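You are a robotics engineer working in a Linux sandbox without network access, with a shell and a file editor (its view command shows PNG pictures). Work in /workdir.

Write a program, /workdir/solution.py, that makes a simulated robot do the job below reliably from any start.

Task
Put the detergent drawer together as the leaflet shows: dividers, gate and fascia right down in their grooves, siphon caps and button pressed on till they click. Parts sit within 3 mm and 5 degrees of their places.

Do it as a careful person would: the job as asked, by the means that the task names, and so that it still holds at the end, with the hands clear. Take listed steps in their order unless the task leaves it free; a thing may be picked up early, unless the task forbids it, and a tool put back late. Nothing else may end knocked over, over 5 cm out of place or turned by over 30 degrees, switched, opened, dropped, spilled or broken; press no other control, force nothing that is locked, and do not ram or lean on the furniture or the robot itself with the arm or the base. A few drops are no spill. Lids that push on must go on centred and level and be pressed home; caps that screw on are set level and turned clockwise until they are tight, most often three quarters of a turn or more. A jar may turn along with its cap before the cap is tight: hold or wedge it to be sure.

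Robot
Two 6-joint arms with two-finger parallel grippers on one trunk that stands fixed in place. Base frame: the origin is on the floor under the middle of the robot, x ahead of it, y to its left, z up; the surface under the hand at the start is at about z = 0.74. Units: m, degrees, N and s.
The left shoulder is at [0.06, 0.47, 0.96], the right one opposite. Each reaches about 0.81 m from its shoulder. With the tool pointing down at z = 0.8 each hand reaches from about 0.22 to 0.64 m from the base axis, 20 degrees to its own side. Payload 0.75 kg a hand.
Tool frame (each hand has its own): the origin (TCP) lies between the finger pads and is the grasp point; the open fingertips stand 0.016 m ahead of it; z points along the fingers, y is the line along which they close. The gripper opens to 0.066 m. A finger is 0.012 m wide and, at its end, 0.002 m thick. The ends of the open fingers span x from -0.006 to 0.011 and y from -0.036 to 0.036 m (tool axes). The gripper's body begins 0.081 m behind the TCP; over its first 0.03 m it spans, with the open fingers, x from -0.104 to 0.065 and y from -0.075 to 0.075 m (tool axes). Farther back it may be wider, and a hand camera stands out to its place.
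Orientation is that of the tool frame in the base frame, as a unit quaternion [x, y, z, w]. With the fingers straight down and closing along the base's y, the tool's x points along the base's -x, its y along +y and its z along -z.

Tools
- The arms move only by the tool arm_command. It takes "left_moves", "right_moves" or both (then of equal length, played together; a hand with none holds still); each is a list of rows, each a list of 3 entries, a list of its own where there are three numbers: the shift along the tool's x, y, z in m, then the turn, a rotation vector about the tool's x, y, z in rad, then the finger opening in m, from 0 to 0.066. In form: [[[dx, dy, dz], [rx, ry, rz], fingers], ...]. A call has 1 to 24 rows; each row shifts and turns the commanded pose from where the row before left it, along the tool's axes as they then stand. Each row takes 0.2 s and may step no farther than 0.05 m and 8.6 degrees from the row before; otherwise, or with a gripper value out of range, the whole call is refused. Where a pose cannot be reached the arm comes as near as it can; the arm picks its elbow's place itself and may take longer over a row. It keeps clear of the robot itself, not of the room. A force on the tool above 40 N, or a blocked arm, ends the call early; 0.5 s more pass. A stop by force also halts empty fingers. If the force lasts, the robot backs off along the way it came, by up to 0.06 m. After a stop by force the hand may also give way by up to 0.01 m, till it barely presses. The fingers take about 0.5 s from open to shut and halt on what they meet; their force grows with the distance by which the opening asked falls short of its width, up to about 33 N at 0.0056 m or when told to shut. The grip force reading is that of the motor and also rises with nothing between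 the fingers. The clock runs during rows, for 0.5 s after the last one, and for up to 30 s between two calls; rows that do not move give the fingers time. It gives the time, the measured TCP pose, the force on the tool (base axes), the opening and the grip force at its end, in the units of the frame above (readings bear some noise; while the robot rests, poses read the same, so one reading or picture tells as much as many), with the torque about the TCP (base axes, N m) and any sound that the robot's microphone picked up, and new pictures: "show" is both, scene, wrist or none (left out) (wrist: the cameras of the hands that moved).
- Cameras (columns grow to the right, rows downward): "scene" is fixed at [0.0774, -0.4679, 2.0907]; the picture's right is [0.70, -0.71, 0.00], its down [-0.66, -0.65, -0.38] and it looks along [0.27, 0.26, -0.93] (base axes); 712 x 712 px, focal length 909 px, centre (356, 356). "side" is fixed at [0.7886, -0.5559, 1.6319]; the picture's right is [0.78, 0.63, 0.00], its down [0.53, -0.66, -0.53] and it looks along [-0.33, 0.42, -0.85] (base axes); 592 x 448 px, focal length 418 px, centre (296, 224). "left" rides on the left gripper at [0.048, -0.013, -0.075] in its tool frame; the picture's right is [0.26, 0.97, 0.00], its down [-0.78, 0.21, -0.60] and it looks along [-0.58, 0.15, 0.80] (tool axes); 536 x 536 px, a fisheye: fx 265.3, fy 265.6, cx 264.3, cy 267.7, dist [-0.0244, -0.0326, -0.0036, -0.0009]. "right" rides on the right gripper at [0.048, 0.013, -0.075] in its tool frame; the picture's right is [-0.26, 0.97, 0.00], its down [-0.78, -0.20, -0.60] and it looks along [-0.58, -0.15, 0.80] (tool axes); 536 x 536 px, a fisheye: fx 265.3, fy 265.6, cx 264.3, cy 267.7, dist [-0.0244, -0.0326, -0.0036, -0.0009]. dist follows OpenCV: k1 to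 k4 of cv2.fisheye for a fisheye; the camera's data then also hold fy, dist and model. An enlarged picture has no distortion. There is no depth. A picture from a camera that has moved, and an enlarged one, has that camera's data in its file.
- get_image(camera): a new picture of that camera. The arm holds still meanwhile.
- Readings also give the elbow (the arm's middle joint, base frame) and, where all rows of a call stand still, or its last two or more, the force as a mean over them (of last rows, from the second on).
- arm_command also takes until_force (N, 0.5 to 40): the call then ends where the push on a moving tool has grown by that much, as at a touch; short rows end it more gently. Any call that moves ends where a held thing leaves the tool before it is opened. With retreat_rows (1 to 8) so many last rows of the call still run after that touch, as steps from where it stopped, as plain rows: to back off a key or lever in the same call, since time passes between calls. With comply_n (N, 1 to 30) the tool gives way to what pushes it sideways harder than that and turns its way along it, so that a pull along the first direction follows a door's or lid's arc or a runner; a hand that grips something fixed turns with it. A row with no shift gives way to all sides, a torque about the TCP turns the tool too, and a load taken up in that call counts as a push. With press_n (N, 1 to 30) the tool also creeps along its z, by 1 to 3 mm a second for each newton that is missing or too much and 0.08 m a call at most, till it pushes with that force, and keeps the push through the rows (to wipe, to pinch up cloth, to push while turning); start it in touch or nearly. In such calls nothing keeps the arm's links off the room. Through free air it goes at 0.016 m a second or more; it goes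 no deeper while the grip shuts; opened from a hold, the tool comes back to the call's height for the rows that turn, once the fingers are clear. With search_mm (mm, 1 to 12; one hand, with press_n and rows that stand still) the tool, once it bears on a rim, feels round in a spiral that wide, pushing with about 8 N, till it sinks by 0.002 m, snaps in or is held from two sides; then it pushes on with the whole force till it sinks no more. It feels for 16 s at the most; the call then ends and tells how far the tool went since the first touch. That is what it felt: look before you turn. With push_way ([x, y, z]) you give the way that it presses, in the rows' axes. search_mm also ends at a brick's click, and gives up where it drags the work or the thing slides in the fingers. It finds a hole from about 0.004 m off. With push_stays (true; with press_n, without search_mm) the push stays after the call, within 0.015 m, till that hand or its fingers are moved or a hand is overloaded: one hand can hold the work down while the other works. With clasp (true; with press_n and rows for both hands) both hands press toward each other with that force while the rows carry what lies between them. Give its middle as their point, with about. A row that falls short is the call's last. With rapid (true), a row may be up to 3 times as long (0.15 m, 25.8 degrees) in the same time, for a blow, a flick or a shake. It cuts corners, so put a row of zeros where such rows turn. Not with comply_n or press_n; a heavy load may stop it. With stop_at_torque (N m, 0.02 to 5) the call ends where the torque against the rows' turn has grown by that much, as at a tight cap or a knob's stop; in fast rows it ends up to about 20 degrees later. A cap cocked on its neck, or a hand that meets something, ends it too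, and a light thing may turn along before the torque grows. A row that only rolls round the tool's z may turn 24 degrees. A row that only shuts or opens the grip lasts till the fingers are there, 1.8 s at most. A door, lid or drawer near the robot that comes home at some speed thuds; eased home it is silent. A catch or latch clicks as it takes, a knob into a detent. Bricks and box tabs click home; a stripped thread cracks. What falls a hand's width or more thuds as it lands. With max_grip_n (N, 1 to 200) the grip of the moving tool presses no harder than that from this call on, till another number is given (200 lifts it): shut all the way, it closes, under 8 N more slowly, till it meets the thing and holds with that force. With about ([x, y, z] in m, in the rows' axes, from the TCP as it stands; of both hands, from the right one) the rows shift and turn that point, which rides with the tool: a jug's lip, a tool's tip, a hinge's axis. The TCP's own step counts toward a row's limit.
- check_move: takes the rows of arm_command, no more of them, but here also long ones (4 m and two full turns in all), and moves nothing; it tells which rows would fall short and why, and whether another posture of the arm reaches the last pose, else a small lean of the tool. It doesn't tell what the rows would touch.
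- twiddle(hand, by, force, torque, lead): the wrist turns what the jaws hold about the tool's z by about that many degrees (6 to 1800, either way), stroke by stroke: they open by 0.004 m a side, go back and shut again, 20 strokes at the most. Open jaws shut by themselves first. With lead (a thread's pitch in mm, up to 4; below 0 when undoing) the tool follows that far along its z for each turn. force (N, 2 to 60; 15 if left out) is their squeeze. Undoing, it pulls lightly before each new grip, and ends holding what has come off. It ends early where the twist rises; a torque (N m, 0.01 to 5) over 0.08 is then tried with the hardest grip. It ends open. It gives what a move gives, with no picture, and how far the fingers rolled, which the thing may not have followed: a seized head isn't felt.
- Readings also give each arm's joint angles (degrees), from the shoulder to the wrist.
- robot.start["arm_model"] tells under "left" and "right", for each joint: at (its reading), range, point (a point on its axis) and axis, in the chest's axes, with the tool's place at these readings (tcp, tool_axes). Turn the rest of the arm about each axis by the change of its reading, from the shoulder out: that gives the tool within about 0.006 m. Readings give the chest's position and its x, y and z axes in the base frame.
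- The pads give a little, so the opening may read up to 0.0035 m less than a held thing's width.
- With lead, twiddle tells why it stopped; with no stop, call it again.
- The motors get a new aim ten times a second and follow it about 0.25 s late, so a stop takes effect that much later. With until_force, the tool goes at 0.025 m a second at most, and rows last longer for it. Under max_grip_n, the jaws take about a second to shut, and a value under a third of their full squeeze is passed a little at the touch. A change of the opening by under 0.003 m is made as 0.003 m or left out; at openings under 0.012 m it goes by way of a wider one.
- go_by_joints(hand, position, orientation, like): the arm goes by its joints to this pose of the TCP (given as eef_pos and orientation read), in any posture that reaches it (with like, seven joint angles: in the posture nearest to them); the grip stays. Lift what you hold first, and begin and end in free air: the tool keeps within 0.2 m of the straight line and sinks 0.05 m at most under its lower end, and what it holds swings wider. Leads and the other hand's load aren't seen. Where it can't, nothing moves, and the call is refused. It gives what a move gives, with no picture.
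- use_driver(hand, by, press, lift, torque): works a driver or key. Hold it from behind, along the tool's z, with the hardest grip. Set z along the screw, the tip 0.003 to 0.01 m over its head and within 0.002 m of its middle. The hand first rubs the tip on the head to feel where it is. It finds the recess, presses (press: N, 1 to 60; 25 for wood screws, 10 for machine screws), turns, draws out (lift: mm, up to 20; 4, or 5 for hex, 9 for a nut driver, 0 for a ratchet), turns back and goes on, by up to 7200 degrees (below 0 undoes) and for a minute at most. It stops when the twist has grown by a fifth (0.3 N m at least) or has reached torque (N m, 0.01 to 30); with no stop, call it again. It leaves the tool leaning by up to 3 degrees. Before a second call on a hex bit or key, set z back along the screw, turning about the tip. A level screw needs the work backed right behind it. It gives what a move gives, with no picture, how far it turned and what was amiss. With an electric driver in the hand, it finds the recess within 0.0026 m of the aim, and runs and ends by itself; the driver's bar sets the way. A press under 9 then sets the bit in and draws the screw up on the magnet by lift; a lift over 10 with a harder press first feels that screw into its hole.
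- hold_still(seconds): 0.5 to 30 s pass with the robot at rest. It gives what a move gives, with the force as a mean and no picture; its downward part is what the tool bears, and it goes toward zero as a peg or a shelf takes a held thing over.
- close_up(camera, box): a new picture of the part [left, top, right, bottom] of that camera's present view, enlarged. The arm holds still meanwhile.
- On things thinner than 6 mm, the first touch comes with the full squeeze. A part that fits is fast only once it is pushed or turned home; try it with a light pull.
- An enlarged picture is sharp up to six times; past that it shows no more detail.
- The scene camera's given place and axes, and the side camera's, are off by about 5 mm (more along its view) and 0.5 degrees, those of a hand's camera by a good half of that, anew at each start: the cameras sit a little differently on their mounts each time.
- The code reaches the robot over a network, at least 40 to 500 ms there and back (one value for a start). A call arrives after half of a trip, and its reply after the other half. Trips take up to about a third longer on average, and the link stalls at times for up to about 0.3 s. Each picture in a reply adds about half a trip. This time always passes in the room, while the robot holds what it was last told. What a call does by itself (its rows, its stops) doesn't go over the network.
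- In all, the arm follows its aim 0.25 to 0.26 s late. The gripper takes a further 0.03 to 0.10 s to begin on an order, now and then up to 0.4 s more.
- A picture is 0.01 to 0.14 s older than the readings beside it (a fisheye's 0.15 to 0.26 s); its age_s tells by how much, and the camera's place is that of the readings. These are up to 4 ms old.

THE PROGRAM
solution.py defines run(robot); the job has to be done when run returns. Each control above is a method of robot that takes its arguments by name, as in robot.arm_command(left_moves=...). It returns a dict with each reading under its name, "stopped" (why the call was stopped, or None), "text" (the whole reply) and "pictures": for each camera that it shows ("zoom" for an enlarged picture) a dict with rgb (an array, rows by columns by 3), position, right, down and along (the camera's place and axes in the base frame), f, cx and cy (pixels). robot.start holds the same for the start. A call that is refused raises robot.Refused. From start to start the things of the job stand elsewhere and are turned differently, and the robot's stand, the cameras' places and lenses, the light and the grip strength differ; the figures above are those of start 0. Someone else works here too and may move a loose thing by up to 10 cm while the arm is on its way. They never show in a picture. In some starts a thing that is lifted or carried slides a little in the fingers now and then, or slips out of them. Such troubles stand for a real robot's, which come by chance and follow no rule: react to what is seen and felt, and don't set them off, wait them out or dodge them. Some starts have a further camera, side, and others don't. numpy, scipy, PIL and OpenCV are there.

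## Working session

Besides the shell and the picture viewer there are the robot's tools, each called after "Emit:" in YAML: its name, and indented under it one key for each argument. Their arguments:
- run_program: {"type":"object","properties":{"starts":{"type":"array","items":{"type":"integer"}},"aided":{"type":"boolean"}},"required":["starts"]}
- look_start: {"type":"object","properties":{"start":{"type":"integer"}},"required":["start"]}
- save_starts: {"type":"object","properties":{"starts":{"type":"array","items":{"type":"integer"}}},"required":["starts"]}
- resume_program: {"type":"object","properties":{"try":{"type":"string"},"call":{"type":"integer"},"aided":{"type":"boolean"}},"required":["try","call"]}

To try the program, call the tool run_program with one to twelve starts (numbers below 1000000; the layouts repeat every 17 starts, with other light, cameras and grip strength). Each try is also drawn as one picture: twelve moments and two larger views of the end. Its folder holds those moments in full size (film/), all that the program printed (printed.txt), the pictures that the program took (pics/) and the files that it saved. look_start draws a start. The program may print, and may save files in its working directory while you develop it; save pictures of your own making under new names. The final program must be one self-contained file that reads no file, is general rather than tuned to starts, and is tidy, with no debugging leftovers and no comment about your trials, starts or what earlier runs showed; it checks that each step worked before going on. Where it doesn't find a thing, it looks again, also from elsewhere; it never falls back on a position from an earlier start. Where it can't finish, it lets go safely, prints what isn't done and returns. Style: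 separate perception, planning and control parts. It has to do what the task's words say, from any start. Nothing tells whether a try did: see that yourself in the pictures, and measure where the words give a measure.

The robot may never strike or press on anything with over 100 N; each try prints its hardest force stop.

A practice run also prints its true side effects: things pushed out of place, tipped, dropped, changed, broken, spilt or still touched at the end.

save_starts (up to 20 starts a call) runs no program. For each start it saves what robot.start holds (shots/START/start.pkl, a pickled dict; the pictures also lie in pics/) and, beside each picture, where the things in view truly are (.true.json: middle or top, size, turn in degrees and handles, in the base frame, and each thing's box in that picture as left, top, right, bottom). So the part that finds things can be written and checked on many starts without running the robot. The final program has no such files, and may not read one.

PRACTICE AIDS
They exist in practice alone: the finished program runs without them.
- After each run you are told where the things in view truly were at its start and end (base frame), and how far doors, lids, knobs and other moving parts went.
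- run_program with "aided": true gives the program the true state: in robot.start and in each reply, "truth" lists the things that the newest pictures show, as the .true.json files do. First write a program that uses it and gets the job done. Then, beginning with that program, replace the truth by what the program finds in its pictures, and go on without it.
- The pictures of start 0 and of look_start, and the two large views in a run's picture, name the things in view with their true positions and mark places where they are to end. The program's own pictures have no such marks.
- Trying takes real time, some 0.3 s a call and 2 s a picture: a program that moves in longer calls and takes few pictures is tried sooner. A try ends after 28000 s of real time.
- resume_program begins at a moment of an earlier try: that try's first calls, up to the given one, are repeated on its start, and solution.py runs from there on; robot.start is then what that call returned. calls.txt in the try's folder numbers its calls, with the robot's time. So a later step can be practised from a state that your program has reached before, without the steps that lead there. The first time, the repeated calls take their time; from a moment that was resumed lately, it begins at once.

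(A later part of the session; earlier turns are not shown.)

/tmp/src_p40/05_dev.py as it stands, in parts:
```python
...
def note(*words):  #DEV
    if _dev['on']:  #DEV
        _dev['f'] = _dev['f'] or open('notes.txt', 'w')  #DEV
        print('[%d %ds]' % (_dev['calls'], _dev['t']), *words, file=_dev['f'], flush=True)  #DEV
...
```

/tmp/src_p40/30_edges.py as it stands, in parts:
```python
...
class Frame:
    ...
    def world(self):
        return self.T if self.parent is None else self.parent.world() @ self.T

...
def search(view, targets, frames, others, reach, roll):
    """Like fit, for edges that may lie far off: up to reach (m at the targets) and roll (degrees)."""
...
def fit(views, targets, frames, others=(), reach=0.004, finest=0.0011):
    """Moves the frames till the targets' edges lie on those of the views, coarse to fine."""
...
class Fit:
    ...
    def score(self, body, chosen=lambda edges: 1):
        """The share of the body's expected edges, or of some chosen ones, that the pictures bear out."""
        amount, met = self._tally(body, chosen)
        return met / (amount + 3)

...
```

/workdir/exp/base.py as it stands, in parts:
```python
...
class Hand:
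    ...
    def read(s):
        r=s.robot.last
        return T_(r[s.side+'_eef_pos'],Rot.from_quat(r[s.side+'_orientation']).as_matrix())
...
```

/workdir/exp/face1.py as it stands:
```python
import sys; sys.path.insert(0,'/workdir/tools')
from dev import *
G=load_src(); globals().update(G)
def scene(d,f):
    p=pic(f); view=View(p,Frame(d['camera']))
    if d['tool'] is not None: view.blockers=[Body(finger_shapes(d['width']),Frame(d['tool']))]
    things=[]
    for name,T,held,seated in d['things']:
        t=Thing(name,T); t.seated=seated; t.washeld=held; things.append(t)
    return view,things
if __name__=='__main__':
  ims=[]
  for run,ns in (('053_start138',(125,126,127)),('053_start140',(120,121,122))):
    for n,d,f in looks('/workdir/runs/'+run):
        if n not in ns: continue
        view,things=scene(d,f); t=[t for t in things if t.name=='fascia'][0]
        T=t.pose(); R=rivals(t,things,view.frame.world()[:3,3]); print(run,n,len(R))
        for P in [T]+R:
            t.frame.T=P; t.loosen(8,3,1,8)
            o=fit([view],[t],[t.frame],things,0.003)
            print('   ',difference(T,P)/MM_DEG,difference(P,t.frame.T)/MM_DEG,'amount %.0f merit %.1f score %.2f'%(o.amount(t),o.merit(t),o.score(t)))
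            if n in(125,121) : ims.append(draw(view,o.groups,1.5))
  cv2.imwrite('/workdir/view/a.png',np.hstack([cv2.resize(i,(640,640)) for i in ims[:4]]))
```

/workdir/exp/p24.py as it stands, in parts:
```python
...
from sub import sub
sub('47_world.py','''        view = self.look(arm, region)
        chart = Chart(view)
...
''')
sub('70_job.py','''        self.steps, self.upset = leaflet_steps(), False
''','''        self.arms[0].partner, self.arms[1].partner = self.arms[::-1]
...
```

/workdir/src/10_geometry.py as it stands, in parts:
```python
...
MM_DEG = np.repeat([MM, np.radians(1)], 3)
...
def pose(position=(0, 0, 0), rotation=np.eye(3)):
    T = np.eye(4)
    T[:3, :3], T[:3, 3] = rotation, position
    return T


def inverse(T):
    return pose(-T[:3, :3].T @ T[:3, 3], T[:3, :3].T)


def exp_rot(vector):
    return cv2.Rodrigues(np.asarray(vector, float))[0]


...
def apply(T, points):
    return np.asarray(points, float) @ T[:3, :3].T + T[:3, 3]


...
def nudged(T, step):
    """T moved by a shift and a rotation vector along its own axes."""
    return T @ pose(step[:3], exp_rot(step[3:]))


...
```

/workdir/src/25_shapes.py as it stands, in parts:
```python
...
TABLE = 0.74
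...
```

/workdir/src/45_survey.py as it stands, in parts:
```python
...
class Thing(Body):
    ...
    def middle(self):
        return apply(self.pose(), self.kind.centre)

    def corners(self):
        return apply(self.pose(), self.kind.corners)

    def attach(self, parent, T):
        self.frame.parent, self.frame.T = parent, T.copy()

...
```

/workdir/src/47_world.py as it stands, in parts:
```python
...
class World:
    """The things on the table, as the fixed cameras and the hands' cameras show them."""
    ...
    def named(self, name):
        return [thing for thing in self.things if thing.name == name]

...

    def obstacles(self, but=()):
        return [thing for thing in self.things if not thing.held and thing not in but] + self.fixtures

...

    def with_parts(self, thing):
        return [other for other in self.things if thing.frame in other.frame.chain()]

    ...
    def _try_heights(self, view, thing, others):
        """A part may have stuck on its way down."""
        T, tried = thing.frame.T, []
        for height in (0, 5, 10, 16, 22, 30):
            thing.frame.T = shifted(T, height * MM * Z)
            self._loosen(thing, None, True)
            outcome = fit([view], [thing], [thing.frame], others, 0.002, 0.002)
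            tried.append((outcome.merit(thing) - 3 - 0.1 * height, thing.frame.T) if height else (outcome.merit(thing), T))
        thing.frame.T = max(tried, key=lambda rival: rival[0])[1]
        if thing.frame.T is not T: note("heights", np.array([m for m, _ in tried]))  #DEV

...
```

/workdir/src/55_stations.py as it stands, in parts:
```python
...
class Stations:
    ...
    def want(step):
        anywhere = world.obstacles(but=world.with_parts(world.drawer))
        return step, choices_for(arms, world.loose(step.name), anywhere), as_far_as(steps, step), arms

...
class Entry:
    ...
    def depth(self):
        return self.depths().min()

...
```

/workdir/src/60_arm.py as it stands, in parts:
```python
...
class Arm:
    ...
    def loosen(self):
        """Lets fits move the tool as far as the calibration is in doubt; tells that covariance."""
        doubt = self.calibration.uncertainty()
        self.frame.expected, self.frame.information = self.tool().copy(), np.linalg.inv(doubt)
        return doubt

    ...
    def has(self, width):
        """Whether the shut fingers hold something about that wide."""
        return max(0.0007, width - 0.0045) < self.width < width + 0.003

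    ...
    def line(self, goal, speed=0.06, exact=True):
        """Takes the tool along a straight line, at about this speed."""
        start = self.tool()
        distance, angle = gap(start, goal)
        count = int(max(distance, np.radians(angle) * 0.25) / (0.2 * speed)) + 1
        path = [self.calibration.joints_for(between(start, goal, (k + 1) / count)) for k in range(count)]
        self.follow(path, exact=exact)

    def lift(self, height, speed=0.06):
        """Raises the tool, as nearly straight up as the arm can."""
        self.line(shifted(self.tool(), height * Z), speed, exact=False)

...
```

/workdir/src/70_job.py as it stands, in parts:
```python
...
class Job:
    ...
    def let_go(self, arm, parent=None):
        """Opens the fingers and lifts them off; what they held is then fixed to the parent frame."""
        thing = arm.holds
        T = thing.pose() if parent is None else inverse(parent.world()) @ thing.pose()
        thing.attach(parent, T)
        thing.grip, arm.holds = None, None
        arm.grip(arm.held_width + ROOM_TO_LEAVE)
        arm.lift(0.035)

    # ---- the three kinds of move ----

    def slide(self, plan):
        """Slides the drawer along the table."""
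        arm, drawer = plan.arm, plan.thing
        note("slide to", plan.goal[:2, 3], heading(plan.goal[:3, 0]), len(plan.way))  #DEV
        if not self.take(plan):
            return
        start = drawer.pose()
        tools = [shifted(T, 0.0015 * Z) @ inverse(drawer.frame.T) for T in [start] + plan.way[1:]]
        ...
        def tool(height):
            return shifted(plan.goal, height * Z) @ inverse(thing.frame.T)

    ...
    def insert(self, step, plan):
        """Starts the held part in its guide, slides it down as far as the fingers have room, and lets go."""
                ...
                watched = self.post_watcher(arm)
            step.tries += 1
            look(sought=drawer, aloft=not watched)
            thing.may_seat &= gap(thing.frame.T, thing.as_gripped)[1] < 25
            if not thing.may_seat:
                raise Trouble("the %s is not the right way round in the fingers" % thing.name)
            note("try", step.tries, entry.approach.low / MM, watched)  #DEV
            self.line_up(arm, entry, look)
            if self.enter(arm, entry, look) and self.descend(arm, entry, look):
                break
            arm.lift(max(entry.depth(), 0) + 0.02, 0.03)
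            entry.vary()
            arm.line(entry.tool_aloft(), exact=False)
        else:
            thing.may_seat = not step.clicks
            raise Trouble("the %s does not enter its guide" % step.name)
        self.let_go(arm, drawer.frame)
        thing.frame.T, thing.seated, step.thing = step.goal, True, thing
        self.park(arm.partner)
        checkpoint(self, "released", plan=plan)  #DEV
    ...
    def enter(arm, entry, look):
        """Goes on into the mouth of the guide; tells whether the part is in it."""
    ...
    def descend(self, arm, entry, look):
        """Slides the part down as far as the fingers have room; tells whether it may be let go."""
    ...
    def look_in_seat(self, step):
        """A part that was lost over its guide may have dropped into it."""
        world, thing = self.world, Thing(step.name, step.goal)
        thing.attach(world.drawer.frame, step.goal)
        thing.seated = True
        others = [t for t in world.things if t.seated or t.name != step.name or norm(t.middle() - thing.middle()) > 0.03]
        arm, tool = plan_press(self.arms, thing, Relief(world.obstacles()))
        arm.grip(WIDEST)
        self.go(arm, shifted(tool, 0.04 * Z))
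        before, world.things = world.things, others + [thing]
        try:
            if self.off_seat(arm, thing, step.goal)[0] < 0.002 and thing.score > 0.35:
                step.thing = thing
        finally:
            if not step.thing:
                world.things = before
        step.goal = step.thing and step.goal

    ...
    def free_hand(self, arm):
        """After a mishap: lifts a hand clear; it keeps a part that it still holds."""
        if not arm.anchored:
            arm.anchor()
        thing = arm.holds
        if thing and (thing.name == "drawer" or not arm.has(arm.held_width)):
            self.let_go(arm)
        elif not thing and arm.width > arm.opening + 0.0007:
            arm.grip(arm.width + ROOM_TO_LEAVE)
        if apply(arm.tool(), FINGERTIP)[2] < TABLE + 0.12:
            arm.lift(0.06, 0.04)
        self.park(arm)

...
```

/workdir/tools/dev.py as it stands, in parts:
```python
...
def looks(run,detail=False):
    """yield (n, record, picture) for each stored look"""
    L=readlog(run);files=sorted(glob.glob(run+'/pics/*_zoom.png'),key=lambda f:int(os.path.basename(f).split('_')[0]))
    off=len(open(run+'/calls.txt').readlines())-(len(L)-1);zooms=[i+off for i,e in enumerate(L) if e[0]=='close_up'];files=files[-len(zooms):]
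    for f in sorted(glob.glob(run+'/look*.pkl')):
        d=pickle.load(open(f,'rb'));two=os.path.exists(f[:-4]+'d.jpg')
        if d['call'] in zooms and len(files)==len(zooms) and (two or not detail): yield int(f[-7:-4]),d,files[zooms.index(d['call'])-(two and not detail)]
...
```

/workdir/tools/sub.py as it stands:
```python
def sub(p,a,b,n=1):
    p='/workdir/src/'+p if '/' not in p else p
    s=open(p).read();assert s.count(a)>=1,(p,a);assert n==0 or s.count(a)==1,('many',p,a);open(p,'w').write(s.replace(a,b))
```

View /workdir/view/a.png

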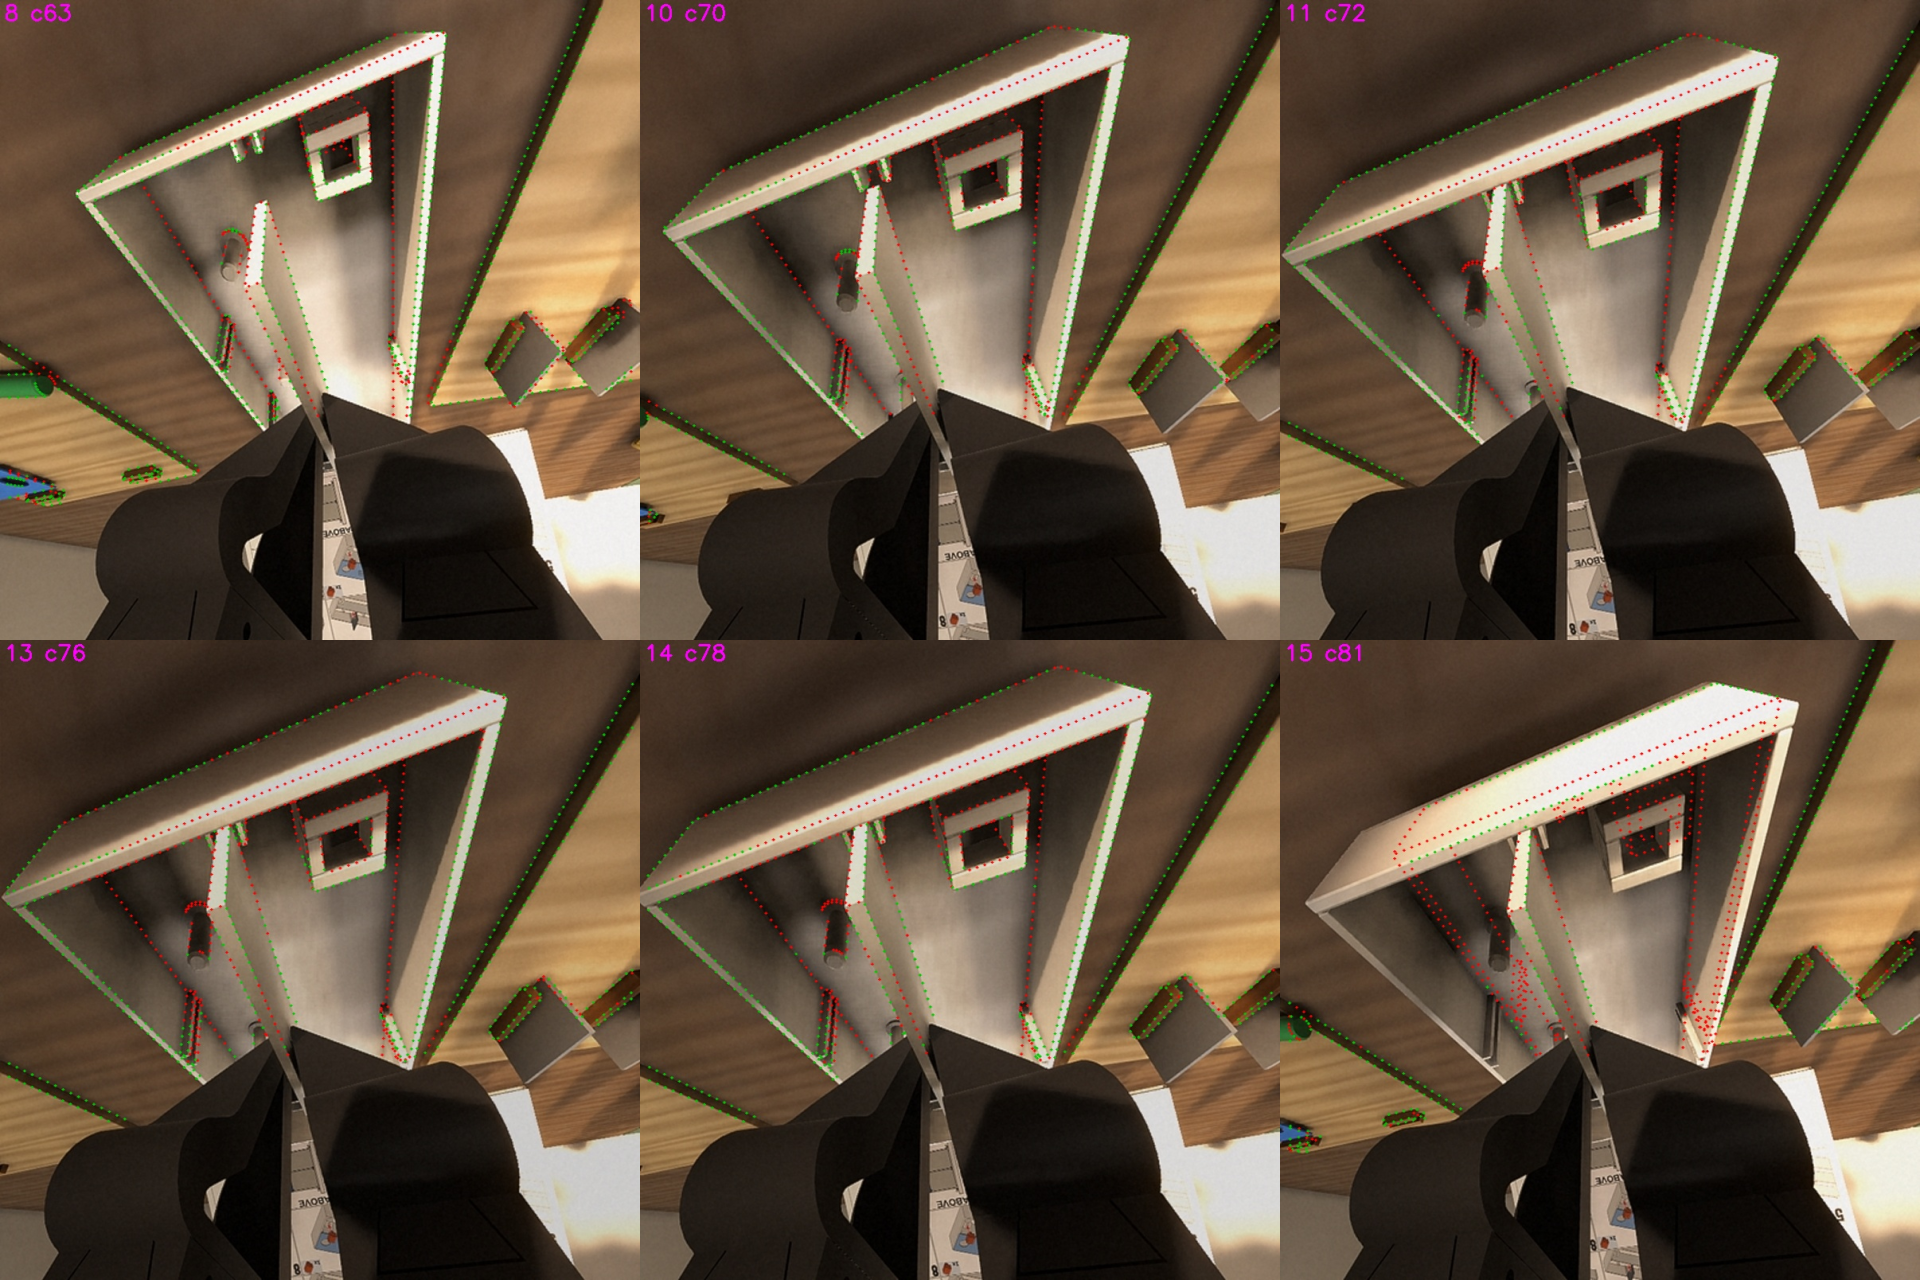

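```bash
cd /workdir && cat > /tmp/p45.py <<'E'
import sys; sys.path.insert(0,'/workdir/tools')
from sub import sub
sub('47_world.py','''    def with_parts(self, thing):''','''    def drawer_hangs(self, view, rise):
        """Whether the drawer has come up, whole or at one end, with a part that was raised so far out of it."""
        drawer, T, tried = self.drawer, self.drawer.pose(), []
        bodies = self.with_parts(drawer)
        for front, back in rise * np.array([(0, 0), (1, 1), (1, 0), (0, 1)]):
            drawer.frame.T = T @ pose((front + back) / 2 * Z, exp_rot(Y * (front - back) / np.ptp(drawer.kind.corners[:, 0])))
            drawer.loosen(5, 3, 3, 3) if front or back else drawer.loosen(8, 1, 2, 5)
            outcome = fit([view], bodies, [drawer.frame], self.things, 0.008)
            tried.append((outcome.score(drawer), drawer.pose()[2, 3] - TABLE > 0.3 * rise))
        drawer.frame.T = T
        note("hangs", np.array(tried).T.ravel())  #DEV
        up, down = (max([score for score, raised in tried if raised == case], default=0) for case in (True, False))
        return up > max(down + 0.1, 0.3)

    def with_parts(self, thing):''')
sub('47_world.py',"for height in (0, 5, 10, 16, 22, 30):","for height in (0, 5, 10, 16, 22, 28, 33, 38):")
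sub('70_job.py','''    # ---- the three kinds of move ----
''','''    def draw_out(self, arm):
        """Lifts the held part out of the drawer; tells whether it came free. If it is wedged, both go down again."""
        start, drawer = arm.tool(), self.world.drawer
        rise = max(drawer.corners()[:, 2].max() - arm.holds.corners()[:, 2].min(), 0) + 0.02
        arm.lift(rise, 0.03)
        if not self.world.drawer_hangs(arm.view(drawer.corners()), rise):
            return True
        arm.line(start, 0.02)
        return False

    # ---- the three kinds of move ----
''')
sub('70_job.py','''            if self.enter(arm, entry, look) and self.descend(arm, entry, look):
                break
            arm.lift(max(entry.depth(), 0) + 0.02, 0.03)
''','''            if self.enter(arm, entry, look) and self.descend(arm, entry, look) or not self.draw_out(arm):
                break
''')
sub('70_job.py','''        if thing and (thing.name == "drawer" or not arm.has(arm.held_width)):
            self.let_go(arm)
''','''        if thing and (thing.name == "drawer" or not arm.has(arm.held_width)
                      or self.world.in_drawer(thing) and not self.draw_out(arm)):
            self.let_go(arm)
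''')
sub('47_world.py','''    def obstacles(self, but=()):''','''    def in_drawer(self, thing):
        """Whether any of a part is within the drawer, or all but touches it."""
        points, bounds = apply(inverse(self.drawer.pose()), apply(thing.pose(), thing.kind.skin)), self.drawer.kind.corners
        return ((points > bounds.min(0) - 0.005) & (points < bounds.max(0) + 0.005)).all(1).any()

    def obstacles(self, but=()):''')
sub('70_job.py',"norm(t.middle() - thing.middle()) > 0.03]","norm((t.middle() - thing.middle())[:2]) > 0.03]")
E
python3 /tmp/p45.py; cat > exp/hang1.py <<'E'
import sys; sys.path.insert(0,'/workdir/exp')
from face1 import *
import re
part=int(sys.argv[1]); rng=np.random.default_rng(part); res=[]
def test(d,f,rise=0.028,noise=1):
    view,things=scene(d,f)
    W=World.__new__(World); W.things=things
    if not W.named('drawer'): return
    D=W.drawer
    for t in things:
        if t.seated: t.attach(D.frame,inverse(D.pose())@t.pose())
    view.frame.T=nudged(view.frame.T,noise*rng.normal(size=6)*MM_DEG*(1.2,1.2,1.2,.4,.4,.4))
    out=[]; G['note']=lambda *w: out.append(w[1])
    return W.drawer_hangs(view,rise),out[0]
for n,d,f in looks('/workdir/runs/055_start147'):
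    if n==15: print('positive',test(d,f),test(d,f),test(d,f,0.02))
for run in sorted(glob.glob('/workdir/runs/05[35]*_start*'))[part::2]:
    lines=open(run+'/notes.txt').read().split('\n'); want=set(); last=None
    for l in lines:
        m=re.search(r'\] look (\d+)',l)
        if m: last=int(m[1])
        if re.search(r'\] try \d+ .* False',l): want.add(last)
    for n,d,f in looks(run):
        if n in want:
            r=test(d,f)
            if r: res.append((r[1][1:4][r[1][5:]>0].max(initial=0)-r[1][:4][r[1][4:]==0].max(initial=0),run[-8:],n,r))
print(len(res))
for r in sorted(res,key=lambda r:-r[0])[:5]: print(r)
E
export OMP_NUM_THREADS=1 OPENBLAS_NUM_THREADS=1; (python3 exp/hang1.py 0 & python3 exp/hang1.py 1; wait)
```

```text
positive (np.False_, array([0.2 , 0.16, 0.15, 0.18, 0.  , 1.  , 1.  , 1.  ])) (np.False_, array([0.3 , 0.05, 0.15, 0.13, 0.  , 1.  , 1.  , 1.  ])) (np.False_, array([0.3 , 0.1 , 0.31, 0.09, 0.  , 1.  , 0.  , 1.  ]))
64
(np.float64(0.025510888512408125), 'start149', 132, (np.False_, array([0.64, 0.66, 0.64, 0.64, 0.  , 1.  , 0.  , 0.  ])))
(np.float64(0.005408394517472659), 'start151', 39, (np.False_, array([0.64, 0.62, 0.63, 0.64, 0.  , 1.  , 1.  , 1.  ])))
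(np.float64(-0.021371558938806712), 'start145', 35, (np.False_, array([0.75, 0.7 , 0.71, 0.73, 0.  , 1.  , 1.  , 1.  ])))
(np.float64(-0.025502136403124043), 'start141', 42, (np.False_, array([0.74, 0.05, 0.71, 0.68, 0.  , 1.  , 1.  , 1.  ])))
(np.float64(-0.050936367525908244), 'start139', 45, (np.False_, array([0.73, 0.17, 0.66, 0.68, 0.  , 1.  , 1.  , 1.  ])))
positive (np.False_, array([0.3 , 0.05, 0.15, 0.07, 0.  , 1.  , 1.  , 1.  ])) (np.False_, array([0.2 , 0.15, 0.17, 0.16, 0.  , 1.  , 1.  , 1.  ])) (np.False_, array([0.29, 0.06, 0.31, 0.11, 0.  , 1.  , 0.  , 0.  ]))
74
(np.float64(0.011092184039134478), 'start150', 46, (np.False_, array([0.7 , 0.16, 0.71, 0.71, 0.  , 1.  , 1.  , 1.  ])))
(np.float64(-0.03282563752236878), 'start142', 137, (np.False_, array([0.61, 0.57, 0.6 , 0.61, 0.  , 1.  , 0.  , 0.  ])))
(np.float64(-0.03635832128643357), 'start140', 124, (np.False_, array([0.61, 0.57, 0.61, 0.6 , 0.  , 1.  , 0.  , 0.  ])))
(np.float64(-0.09486933590846247), 'start138', 20, (np.False_, array([0.66, 0.05, 0.2 , 0.56, 0.  , 1.  , 1.  , 1.  ])))
(np.float64(-0.11059674719912876), 'start142', 15, (np.False_, array([0.56, 0.14, 0.23, 0.45, 0.  , 1.  , 0.  , 1.  ])))
```

```bash
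cd /workdir && wc -l src/* && cat exp/hang1.py && grep -n "def \|^class " src/47_world.py src/70_job.py
```

```text
    10 src/00_head.py
    50 src/05_dev.py
   139 src/10_geometry.py
    72 src/20_kinematics.py
   182 src/25_shapes.py
   123 src/27_gripper.py
   407 src/30_edges.py
    64 src/35_calibration.py
   107 src/40_cameras.py
   554 src/45_survey.py
   292 src/47_world.py
   249 src/50_planning.py
   469 src/55_stations.py
   161 src/60_arm.py
   486 src/70_job.py
  3365 total
import sys; sys.path.insert(0,'/workdir/exp')
from face1 import *
import re
part=int(sys.argv[1]); rng=np.random.default_rng(part); res=[]
def test(d,f,rise=0.028,noise=1):
    view,things=scene(d,f)
    W=World.__new__(World); W.things=things
    if not W.named('drawer'): return
    D=W.drawer
    for t in things:
        if t.seated: t.attach(D.frame,inverse(D.pose())@t.pose())
    view.frame.T=nudged(view.frame.T,noise*rng.normal(size=6)*MM_DEG*(1.2,1.2,1.2,.4,.4,.4))
    out=[]; G['note']=lambda *w: out.append(w[1])
    return W.drawer_hangs(view,rise),out[0]
for n,d,f in looks('/workdir/runs/055_start147'):
    if n==15: print('positive',test(d,f),test(d,f),test(d,f,0.02))
for run in sorted(glob.glob('/workdir/runs/05[35]*_start*'))[part::2]:
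    lines=open(run+'/notes.txt').read().split('\n'); want=set(); last=None
    for l in lines:
        m=re.search(r'\] look (\d+)',l)
        if m: last=int(m[1])
        if re.search(r'\] try \d+ .* False',l): want.add(last)
    for n,d,f in looks(run):
        if n in want:
            r=test(d,f)
            if r: res.append((r[1][1:4][r[1][5:]>0].max(initial=0)-r[1][:4][r[1][4:]==0].max(initial=0),run[-8:],n,r))
print(len(res))
for r in sorted(res,key=lambda r:-r[0])[:5]: print(r)
src/47_world.py:8:class Trouble(Exception):
src/47_world.py:12:def cube(middle, half):
src/47_world.py:16:class World:
src/47_world.py:21:    def __init__(self, robot):
src/47_world.py:25:    def named(self, name):
src/47_world.py:29:    def drawer(self):
src/47_world.py:33:    def boards(self):
src/47_world.py:36:    def loose(self, name=None):
src/47_world.py:40:    def in_drawer(self, thing):
src/47_world.py:45:    def obstacles(self, but=()):
src/47_world.py:48:    def survey(self, parts, zoom=3):
src/47_world.py:66:    def _place_camera(self, view):
src/47_world.py:75:    def _find_drawer(self, view, chart):
src/47_world.py:97:    def search_from(self, arm, parts):
src/47_world.py:107:    def _find_loose(self, view, chart, known, names):
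src/47_world.py:119:    def _side_wall(self):
src/47_world.py:124:    def look(self, arm, points, detail=None, sought=None, checked=None, doubted=False, aloft=False):
src/47_world.py:177:    def _shown_by(self, view):
src/47_world.py:181:    def watch(self, watcher, thing, view):
src/47_world.py:200:    def drawer_hangs(self, view, rise):
src/47_world.py:214:    def with_parts(self, thing):
src/47_world.py:217:    def _try_lengthwise(self, view, thing, others):
src/47_world.py:236:    def _try_heights(self, view, thing, others):
src/47_world.py:248:    def _find_in_hand(view, thing, others):
src/47_world.py:269:    def _find_slide(view, thing, others):
src/47_world.py:282:    def _loosen(thing, tool, unsure):
src/70_job.py:5:class Job:
src/70_job.py:6:    def __init__(self, robot):
src/70_job.py:14:    def go(self, arm, goal):
src/70_job.py:23:    def park(self, arm):
src/70_job.py:27:    def find_mount(self, arm):
src/70_job.py:35:    def see(self, arm, points, thing, **options):
src/70_job.py:45:    def post_watcher(self, holder):
src/70_job.py:63:    def inspect(self, plan):
src/70_job.py:77:    def see_ends(self, arm, cap):
src/70_job.py:84:    def take(self, plan):
src/70_job.py:89:        def grip(height=0.0):
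src/70_job.py:92:        def lies_otherwise(**options):
src/70_job.py:126:    def lower_fingers(arm, goal):
src/70_job.py:142:    def pick_up(self, plan):
src/70_job.py:152:    def let_go(self, arm, parent=None):
src/70_job.py:161:    def draw_out(self, arm):
src/70_job.py:173:    def slide(self, plan):
src/70_job.py:188:    def set_down(self, plan):
src/70_job.py:193:        def tool(height):
src/70_job.py:208:    def insert(self, step, plan):
src/70_job.py:213:        def look(**options):
src/70_job.py:250:    def line_up(arm, entry, look):
src/70_job.py:263:    def enter(arm, entry, look):
src/70_job.py:273:    def descend(self, arm, entry, look):
src/70_job.py:289:    def off_seat(self, arm, thing, seat):
src/70_job.py:297:    def clicked(self):
src/70_job.py:300:    def press(self, step):
src/70_job.py:304:        def top():
src/70_job.py:307:        def over(height):
src/70_job.py:333:    def secure(self, arm, step):
src/70_job.py:349:    def look_in_seat(self, step):
src/70_job.py:369:    def do(self, step):
src/70_job.py:393:    def make_sure_of(self, name):
src/70_job.py:408:    def prepare(self):
src/70_job.py:415:    def free_hand(self, arm):
src/70_job.py:429:    def start_afresh(self, zoom=3):
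src/70_job.py:434:    def put_away(self):
src/70_job.py:441:    def persist(self, action, tries):
src/70_job.py:461:    def carry_out(self, step):
src/70_job.py:474:    def run(self):
src/70_job.py:479:    def carry_on(self):
```

```bash
cd /workdir && cat src/47_world.py
```

```text
# ======================================================================================
# Perception: keeping track of everything
# ======================================================================================

FIRM_GRIP = (1.0, 0.5, 0.8, 1.2, 2, 1.2)


class Trouble(Exception):
    """A step did not go as planned."""


def cube(middle, half):
    return middle + np.array(box(*[(-half, half)] * 3))


class World:
    """The things on the table, as the fixed cameras and the hands' cameras show them."""

    REGION = np.array(box((0.2, 0.72), (-0.62, 0.48), (TABLE + BOARD,)))

    def __init__(self, robot):
        self.camera = FixedCamera(robot, "scene")
        self.things, self.fixtures, self.edge = [], [], None

    def named(self, name):
        return [thing for thing in self.things if thing.name == name]

    @property
    def drawer(self):
        return self.named("drawer")[0]

    @property
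    def boards(self):
        return [thing for thing in self.things if thing.kind.tone == "wood"]

    def loose(self, name=None):
        """The parts, or those of one name, that are not yet in their seats."""
        return [thing for thing in self.things if not thing.seated and thing.name not in FURNITURE and name in (None, thing.name)]

    def in_drawer(self, thing):
        """Whether any of a part is within the drawer, or all but touches it."""
        points, bounds = apply(inverse(self.drawer.pose()), apply(thing.pose(), thing.kind.skin)), self.drawer.kind.corners
        return ((points > bounds.min(0) - 0.005) & (points < bounds.max(0) + 0.005)).all(1).any()

    def obstacles(self, but=()):
        return [thing for thing in self.things if not thing.held and thing not in but] + self.fixtures

    def survey(self, parts, zoom=3):
        """Finds the furniture and these loose parts from above, with the arms out of the way."""
        view = self.camera.view(self.REGION, zoom)
        if self.edge is None:
            self._place_camera(view)
        chart = Chart(view)
        self.edge = chart.edge if self.edge is None else self.edge
        found, cloth = self._find_drawer(view, chart), chart.cloth()
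        if cloth:
            chart.strike_out(cloth)
        find_all(FURNITURE[1:], view, chart, found, self.things)
        names = [thing.name for thing in found]
        found += [thing for thing in self.things if thing.held or thing.name in FURNITURE and thing.name not in names]
        self._find_loose(view, chart, found, parts)
        if not self.fixtures:
            self.fixtures = [self._side_wall()] + [cloth] * bool(cloth)
        note("survey", [(t.name, round(t.score, 2)) for t in found])  #DEV

    def _place_camera(self, view):
        """Corrects the fixed camera's pose by the drawer and the boards, which stand flat on the table."""
        chart = Chart(view)
        found = self._find_drawer(view, chart)
        find_all(FURNITURE[1:3], view, chart, found)
        for thing in found:
            thing.loosen(15, 0.02, 0.02, 3)
        fit([view], found, [view.frame] + [thing.frame for thing in found], reach=0.004)

    def _find_drawer(self, view, chart):
        """The drawer, and what is in it."""
        if not self.named("drawer"):
            found = []
            find_all(["drawer"], view, chart, found)
            if not found:
                raise Trouble("the drawer is not to be seen")
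            return found
        drawer, parts = self.drawer, self.with_parts(self.drawer)[1:]
        white = chart.maps["white"]
        chart.maps["white"] = np.maximum(white, chart.maps["blue"] * any(part.name == "cover" for part in parts))
        guesses = [shifted(T, Z * (TABLE - T[2, 3])) for T in chart.guesses(drawer.kind, [], 3)]
        guesses += [T @ pose(rotation=rot(Z, 180)) for T in guesses]
        chart.maps["white"] = white
        drawer.score = best_fit(view, drawer, [drawer.pose()] + guesses, [], 0.012, parts)
        if drawer.score < 0.25:
            raise Trouble("the drawer is not to be seen")
        chart.strike_out(drawer, tones=("white", "grey"))
        for part in parts:
            chart.strike_out(part, 3, ("grey", part.kind.tone))
        return [drawer] + parts

    def search_from(self, arm, parts):
        """Looks for those of these parts that are missing with a hand's camera."""
        region = apply(arm.camera.frame.world(), box((-0.3, 0.3), (-0.3, 0.3), (0.3,)))
        view = self.look(arm, region)[0]
        chart = Chart(view)
        for thing in self.things:
            if thing.kind.tone != "wood":
                chart.strike_out(thing)
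        self._find_loose(view, chart, self.things, parts)

    def _find_loose(self, view, chart, known, names):
        """Makes the known things, and those of these names that the view shows beside them, all there is."""
        missing = [name for name in KINDS for _ in range(names.count(name) - [t.name for t in known].count(name))]
        find_all(missing, view, chart, known, self.things)
        self.things = known
        for thing in known:
            if thing.frame.parent is None:
                thing.square_up()
                if thing.name == "cap" and thing.lies():
                    thing.loosen(1, 1, 0.5, 1)
                    tell_ends(view, thing, fit([view], [thing], [thing.frame], known, 0.001))

    def _side_wall(self):
        """The table ends at a wall on the right: the hands stay near the things on that side."""
        y = min(thing.corners()[:, 1].min() for thing in self.things) / MM - 140
        return Body(solids("other", box((-100, 1000), (y - 200, y), (0, 2000))), Frame(np.eye(4)))

    def look(self, arm, points, detail=None, sought=None, checked=None, doubted=False, aloft=False):
        """Fits the tool and the things in view to the hand's pictures of some points, and of a detail.

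        A thing that is sought may have been moved, and if doubted may lie another way round;
        one that is checked may stand off its seat. Aloft, what the hand holds touches nothing else.
        """
        views = [arm.view(region) for region in (points, detail) if region is not None]
        view, tool, doubt = views[0], arm.frame, arm.loosen()
        seen = self._shown_by(view)
        standing = [thing for thing in seen if not thing.held]
        movable = [thing for thing in seen if thing in (arm.holds, checked) or not (thing.seated or thing.held)]
        for thing in self.things:
            thing.score = 0.0
        if not standing:
            return views
        distance = min(norm(thing.middle() - view.frame.world()[:3, 3]) for thing in standing)
        shift, turn = np.sqrt(np.diag(doubt).reshape(2, 3).max(1))
        reach = 3 * np.hypot(shift, turn * distance)
        if reach > 0.006:
            search(view, standing, [tool], seen, reach, np.degrees(2.5 * turn))
        if sought in standing:
            sought.loosen(15, 0.05, 0.1, 8) if sought.name in FURNITURE else sought.loosen(15, 3, 1, 8)
            search(view, [t for t in self.with_parts(sought) if t in seen], [sought.frame], seen, 0.02, 12)
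            if doubted and sought.name not in FURNITURE:
                sought.square_up()
                best_fit(view, sought, [sought.pose()] + rivals(sought, self.things, view.frame.world()[:3, 3]), seen, 0.003)
        for thing in standing:
            if thing.name == "drawer" or thing.name == "long divider" and thing is sought:
                self._try_lengthwise(view, thing, seen)
        if checked in seen:
            self._try_heights(view, checked, seen)
        if sought and arm.holds in seen:
            self._find_in_hand(views[-1], arm.holds, seen)
            if aloft:
                self._find_slide(views[-1], arm.holds, seen)
        for thing in movable:
            self._loosen(thing, tool, thing is sought or thing is checked)
        outcome = fit(views, seen, [tool] + [thing.frame for thing in movable], (), 0.003, 0.0008)
        for thing in seen:
            thing.score = outcome.score(thing)
            thing.lay_on(self.things, view.frame.world()[:3, 3])
        if max(thing.score for thing in standing) > 0.3:
            arm.calibration.learn(tool.T, outcome.covariance[:6, :6])
        show(views, outcome, arm, seen)  #DEV
        for thing in seen:
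            if thing.seated or thing.held and not aloft:
                continue
            if thing.name == "cap":
                tell_ends(views[-1], thing, outcome)
            elif thing.name == "fascia" and thing.pose()[2, 2] > 0.8:
                tell_faces(view, thing, seen)
        return views

    def _shown_by(self, view):
        return [thing for thing in self.things if thing.name != "leaflet"
                and view.contains(view.project(apply(thing.pose(), thing.kind.skin)), -20).sum() > 4]

    def watch(self, watcher, thing, view):
        """Finds how a part lies between the pads, from its own hand's view and one from the side."""
        side, pads = watcher.view(cube(thing.middle(), max(0.04, 0.8 * thing.kind.radius))), thing.frame.parent.T @ pose(PADS)
        seen, T, tried = self._shown_by(side), thing.frame.T, []
        watcher.frame.expect((3, 3, 3, 1, 1, 1))
        backdrop = fit([side], self.with_parts(self.drawer), [watcher.frame], seen, 0.006, 0.0008)
        stride = min(np.degrees(0.005 / thing.kind.radius), 12)
        for turn, across, along in box((0, -1, 1, -2, 2), (0, -5, 5), (0, -5, 5)):
            thing.frame.T = turned(shifted(T, np.array([across, 0, along]) * MM), rot(Y, turn * stride), PADS)
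            thing.loosen_about(pads, (3, 0.4, 3, 1, 6, 1))
            merit = fit([side, view], [thing], [thing.frame], self.things, 0.003, 0.0015).merit(thing)
            tried.append((merit - 4 * any((turn, across, along)), thing.frame.T))
        thing.frame.T = max(tried, key=lambda rival: rival[0])[1]
        thing.loosen_about(pads, FIRM_GRIP)
        outcome = fit([side, view], [thing], [thing.frame], self.things, 0.0015, 0.0008)
        outcome.groups += backdrop.groups  #DEV
        show([side, view], outcome, watcher, seen)  #DEV
        note("watched", difference(pose(PADS), thing.frame.T @ inverse(T) @ pose(PADS)) / MM_DEG, np.sort([m for m, _ in tried])[::-1][:45:4].round())  #DEV

    def drawer_hangs(self, view, rise):
        """Whether the drawer has come up, whole or at one end, with a part that was raised so far out of it."""
        drawer, T, tried = self.drawer, self.drawer.pose(), []
        bodies = self.with_parts(drawer)
        for front, back in rise * np.array([(0, 0), (1, 1), (1, 0), (0, 1)]):
            drawer.frame.T = T @ pose((front + back) / 2 * Z, exp_rot(Y * (front - back) / np.ptp(drawer.kind.corners[:, 0])))
            drawer.loosen(5, 3, 3, 3) if front or back else drawer.loosen(8, 1, 2, 5)
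            outcome = fit([view], bodies, [drawer.frame], self.things, 0.008)
            tried.append((outcome.score(drawer), drawer.pose()[2, 3] - TABLE > 0.3 * rise))
        drawer.frame.T = T
        note("hangs", np.array(tried).T.ravel())  #DEV
        up, down = (max([score for score, raised in tried if raised == case], default=0) for case in (True, False))
        return up > max(down + 0.1, 0.3)

    def with_parts(self, thing):
        return [other for other in self.things if thing.frame in other.frame.chain()]

    def _try_lengthwise(self, view, thing, others):
        """A long thing's long edges fit wherever it is along its length: tries it at several places.

        The long divider, which only its ribs tell from its reverse, is also tried end for end.
        """
        bodies = [part for part in self.with_parts(thing) if part in others]
        T, tried = thing.frame.T, []
        span, turns, tilt = (15, (0,), 0.05) if thing.name == "drawer" else (30, (0, 180), 0.5)
        for turn, shift in itertools.product(turns, range(-span, span + 1, 3)):
            thing.frame.T = T @ pose(shift * MM * X, rot(Z, turn))
            thing.loosen(2, tilt, 0.1, 0.5)
            outcome = fit([view], bodies, [thing.frame], others, 0.002, 0.002)
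            merit = sum(map(outcome.merit, bodies))
            if len(turns) > 1:
                merit += outcome.merit(thing, lambda edges: np.abs(edges.along[:, 0]) < 0.5)
            tried.append((merit - 0.1 * abs(shift), thing.frame.T) if shift or turn else (merit + 2, T))
        thing.frame.T = max(tried, key=lambda rival: rival[0])[1]
        if (np.array(gap(T, thing.frame.T)) > (0.001, 90)).any(): note("lengthwise", thing.name, (difference(T, thing.frame.T) / MM_DEG)[[0, 5]], np.array([m for m, _ in tried]).round())  #DEV

    def _try_heights(self, view, thing, others):
        """A part may have stuck on its way down."""
        T, tried = thing.frame.T, []
        for height in (0, 5, 10, 16, 22, 28, 33, 38):
            thing.frame.T = shifted(T, height * MM * Z)
            self._loosen(thing, None, True)
            outcome = fit([view], [thing], [thing.frame], others, 0.002, 0.002)
            tried.append((outcome.merit(thing) - 3 - 0.1 * height, thing.frame.T) if height else (outcome.merit(thing), T))
        thing.frame.T = max(tried, key=lambda rival: rival[0])[1]
        if thing.frame.T is not T: note("heights", np.array([m for m, _ in tried]))  #DEV

    @staticmethod
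    def _find_in_hand(view, thing, others):
        """A held thing may have slid or turned between the pads."""
        T, pads = thing.frame.T, thing.frame.parent.T @ pose(PADS)
        thing.loosen_about(pads, FIRM_GRIP)
        outcome = fit([view], [thing], [thing.frame], others, 0.002, 0.001)
        best = (outcome.merit(thing) + 2 + 0.05 * outcome.amount(thing), T)
        thing.frame.T = thing.as_gripped
        thing.loosen_about(pads, FIRM_GRIP)
        merit = fit([view], [thing], [thing.frame], others, 0.002, 0.001).merit(thing)
        best = max(best, (merit, thing.frame.T), key=lambda rival: rival[0])
        thing.frame.T = T
        thing.loosen_about(pads, (3, 0.5, 2, 1.5, 6, 1.5))
        for angle, across, along in itertools.product((0, -4, 4, -9, 9), (0, -4, 4), (0, 4)):
            thing.frame.T = turned(shifted(T, np.array([across, 0, along]) * MM), rot(Y, angle), PADS)
            merit = fit([view], [thing], [thing.frame], others, 0.002, 0.001).merit(thing)
            slid = norm(apply(thing.frame.T @ inverse(T), PADS) - PADS) / MM
            best = max(best, (merit - 0.25 * slid ** 2, thing.frame.T), key=lambda rival: rival[0])
        thing.frame.T = best[1]
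        note("  in hand", difference(T @ inverse(T) @ pose(PADS), best[1] @ inverse(T) @ pose(PADS)) / MM_DEG)  #DEV

    @staticmethod
    def _find_slide(view, thing, others):
        """A plate that has slid down looks like one that is off centre; but the pads keep it centred."""
        T, tool = thing.frame.T, thing.frame.parent.T
        square, down, tried = thing.between_pads(T), unit(-tool[2, :3] * (1, 0, 1)), []
        for slide in (0, 4):
            thing.frame.T = shifted(square, slide * MM * down)
            thing.loosen_about(tool @ pose(PADS, np.c_[np.cross(Y, down), Y, down]), (1, 0.15, 4, 0.7, 2, 0.7))
            tried.append((fit([view], [thing], [thing.frame], others, 0.002, 0.0008).merit(thing) - slide / 4, thing.frame.T))
        slid = max(tried, key=lambda rival: rival[0])[1]
        thing.frame.T = slid if norm(apply(slid @ inverse(square), PADS) - PADS) > 0.002 else T
        if thing.frame.T is not T: note("slid in hand", (apply(slid @ inverse(square), PADS) - PADS) / MM)  #DEV

    @staticmethod
    def _loosen(thing, tool, unsure):
        if thing.held:
            thing.loosen_about(tool.T @ pose(PADS), FIRM_GRIP)
        elif thing.kind.tone == "wood":
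            thing.loosen(0.5, 0.05, 0.1, 0.2)
        elif thing.name == "drawer":
            thing.loosen(5 if unsure else 2, 0.05, 0.1, 3 if unsure else 1)
        elif thing.seated:
            thing.loosen(*((2, 1, 4, 2) if thing.name == "cover" else (0.35, 1, 5, 0.7)))
        else:
            thing.loosen(5 if unsure else 1.5, 2, 0.7, 4 if unsure else 2)
```

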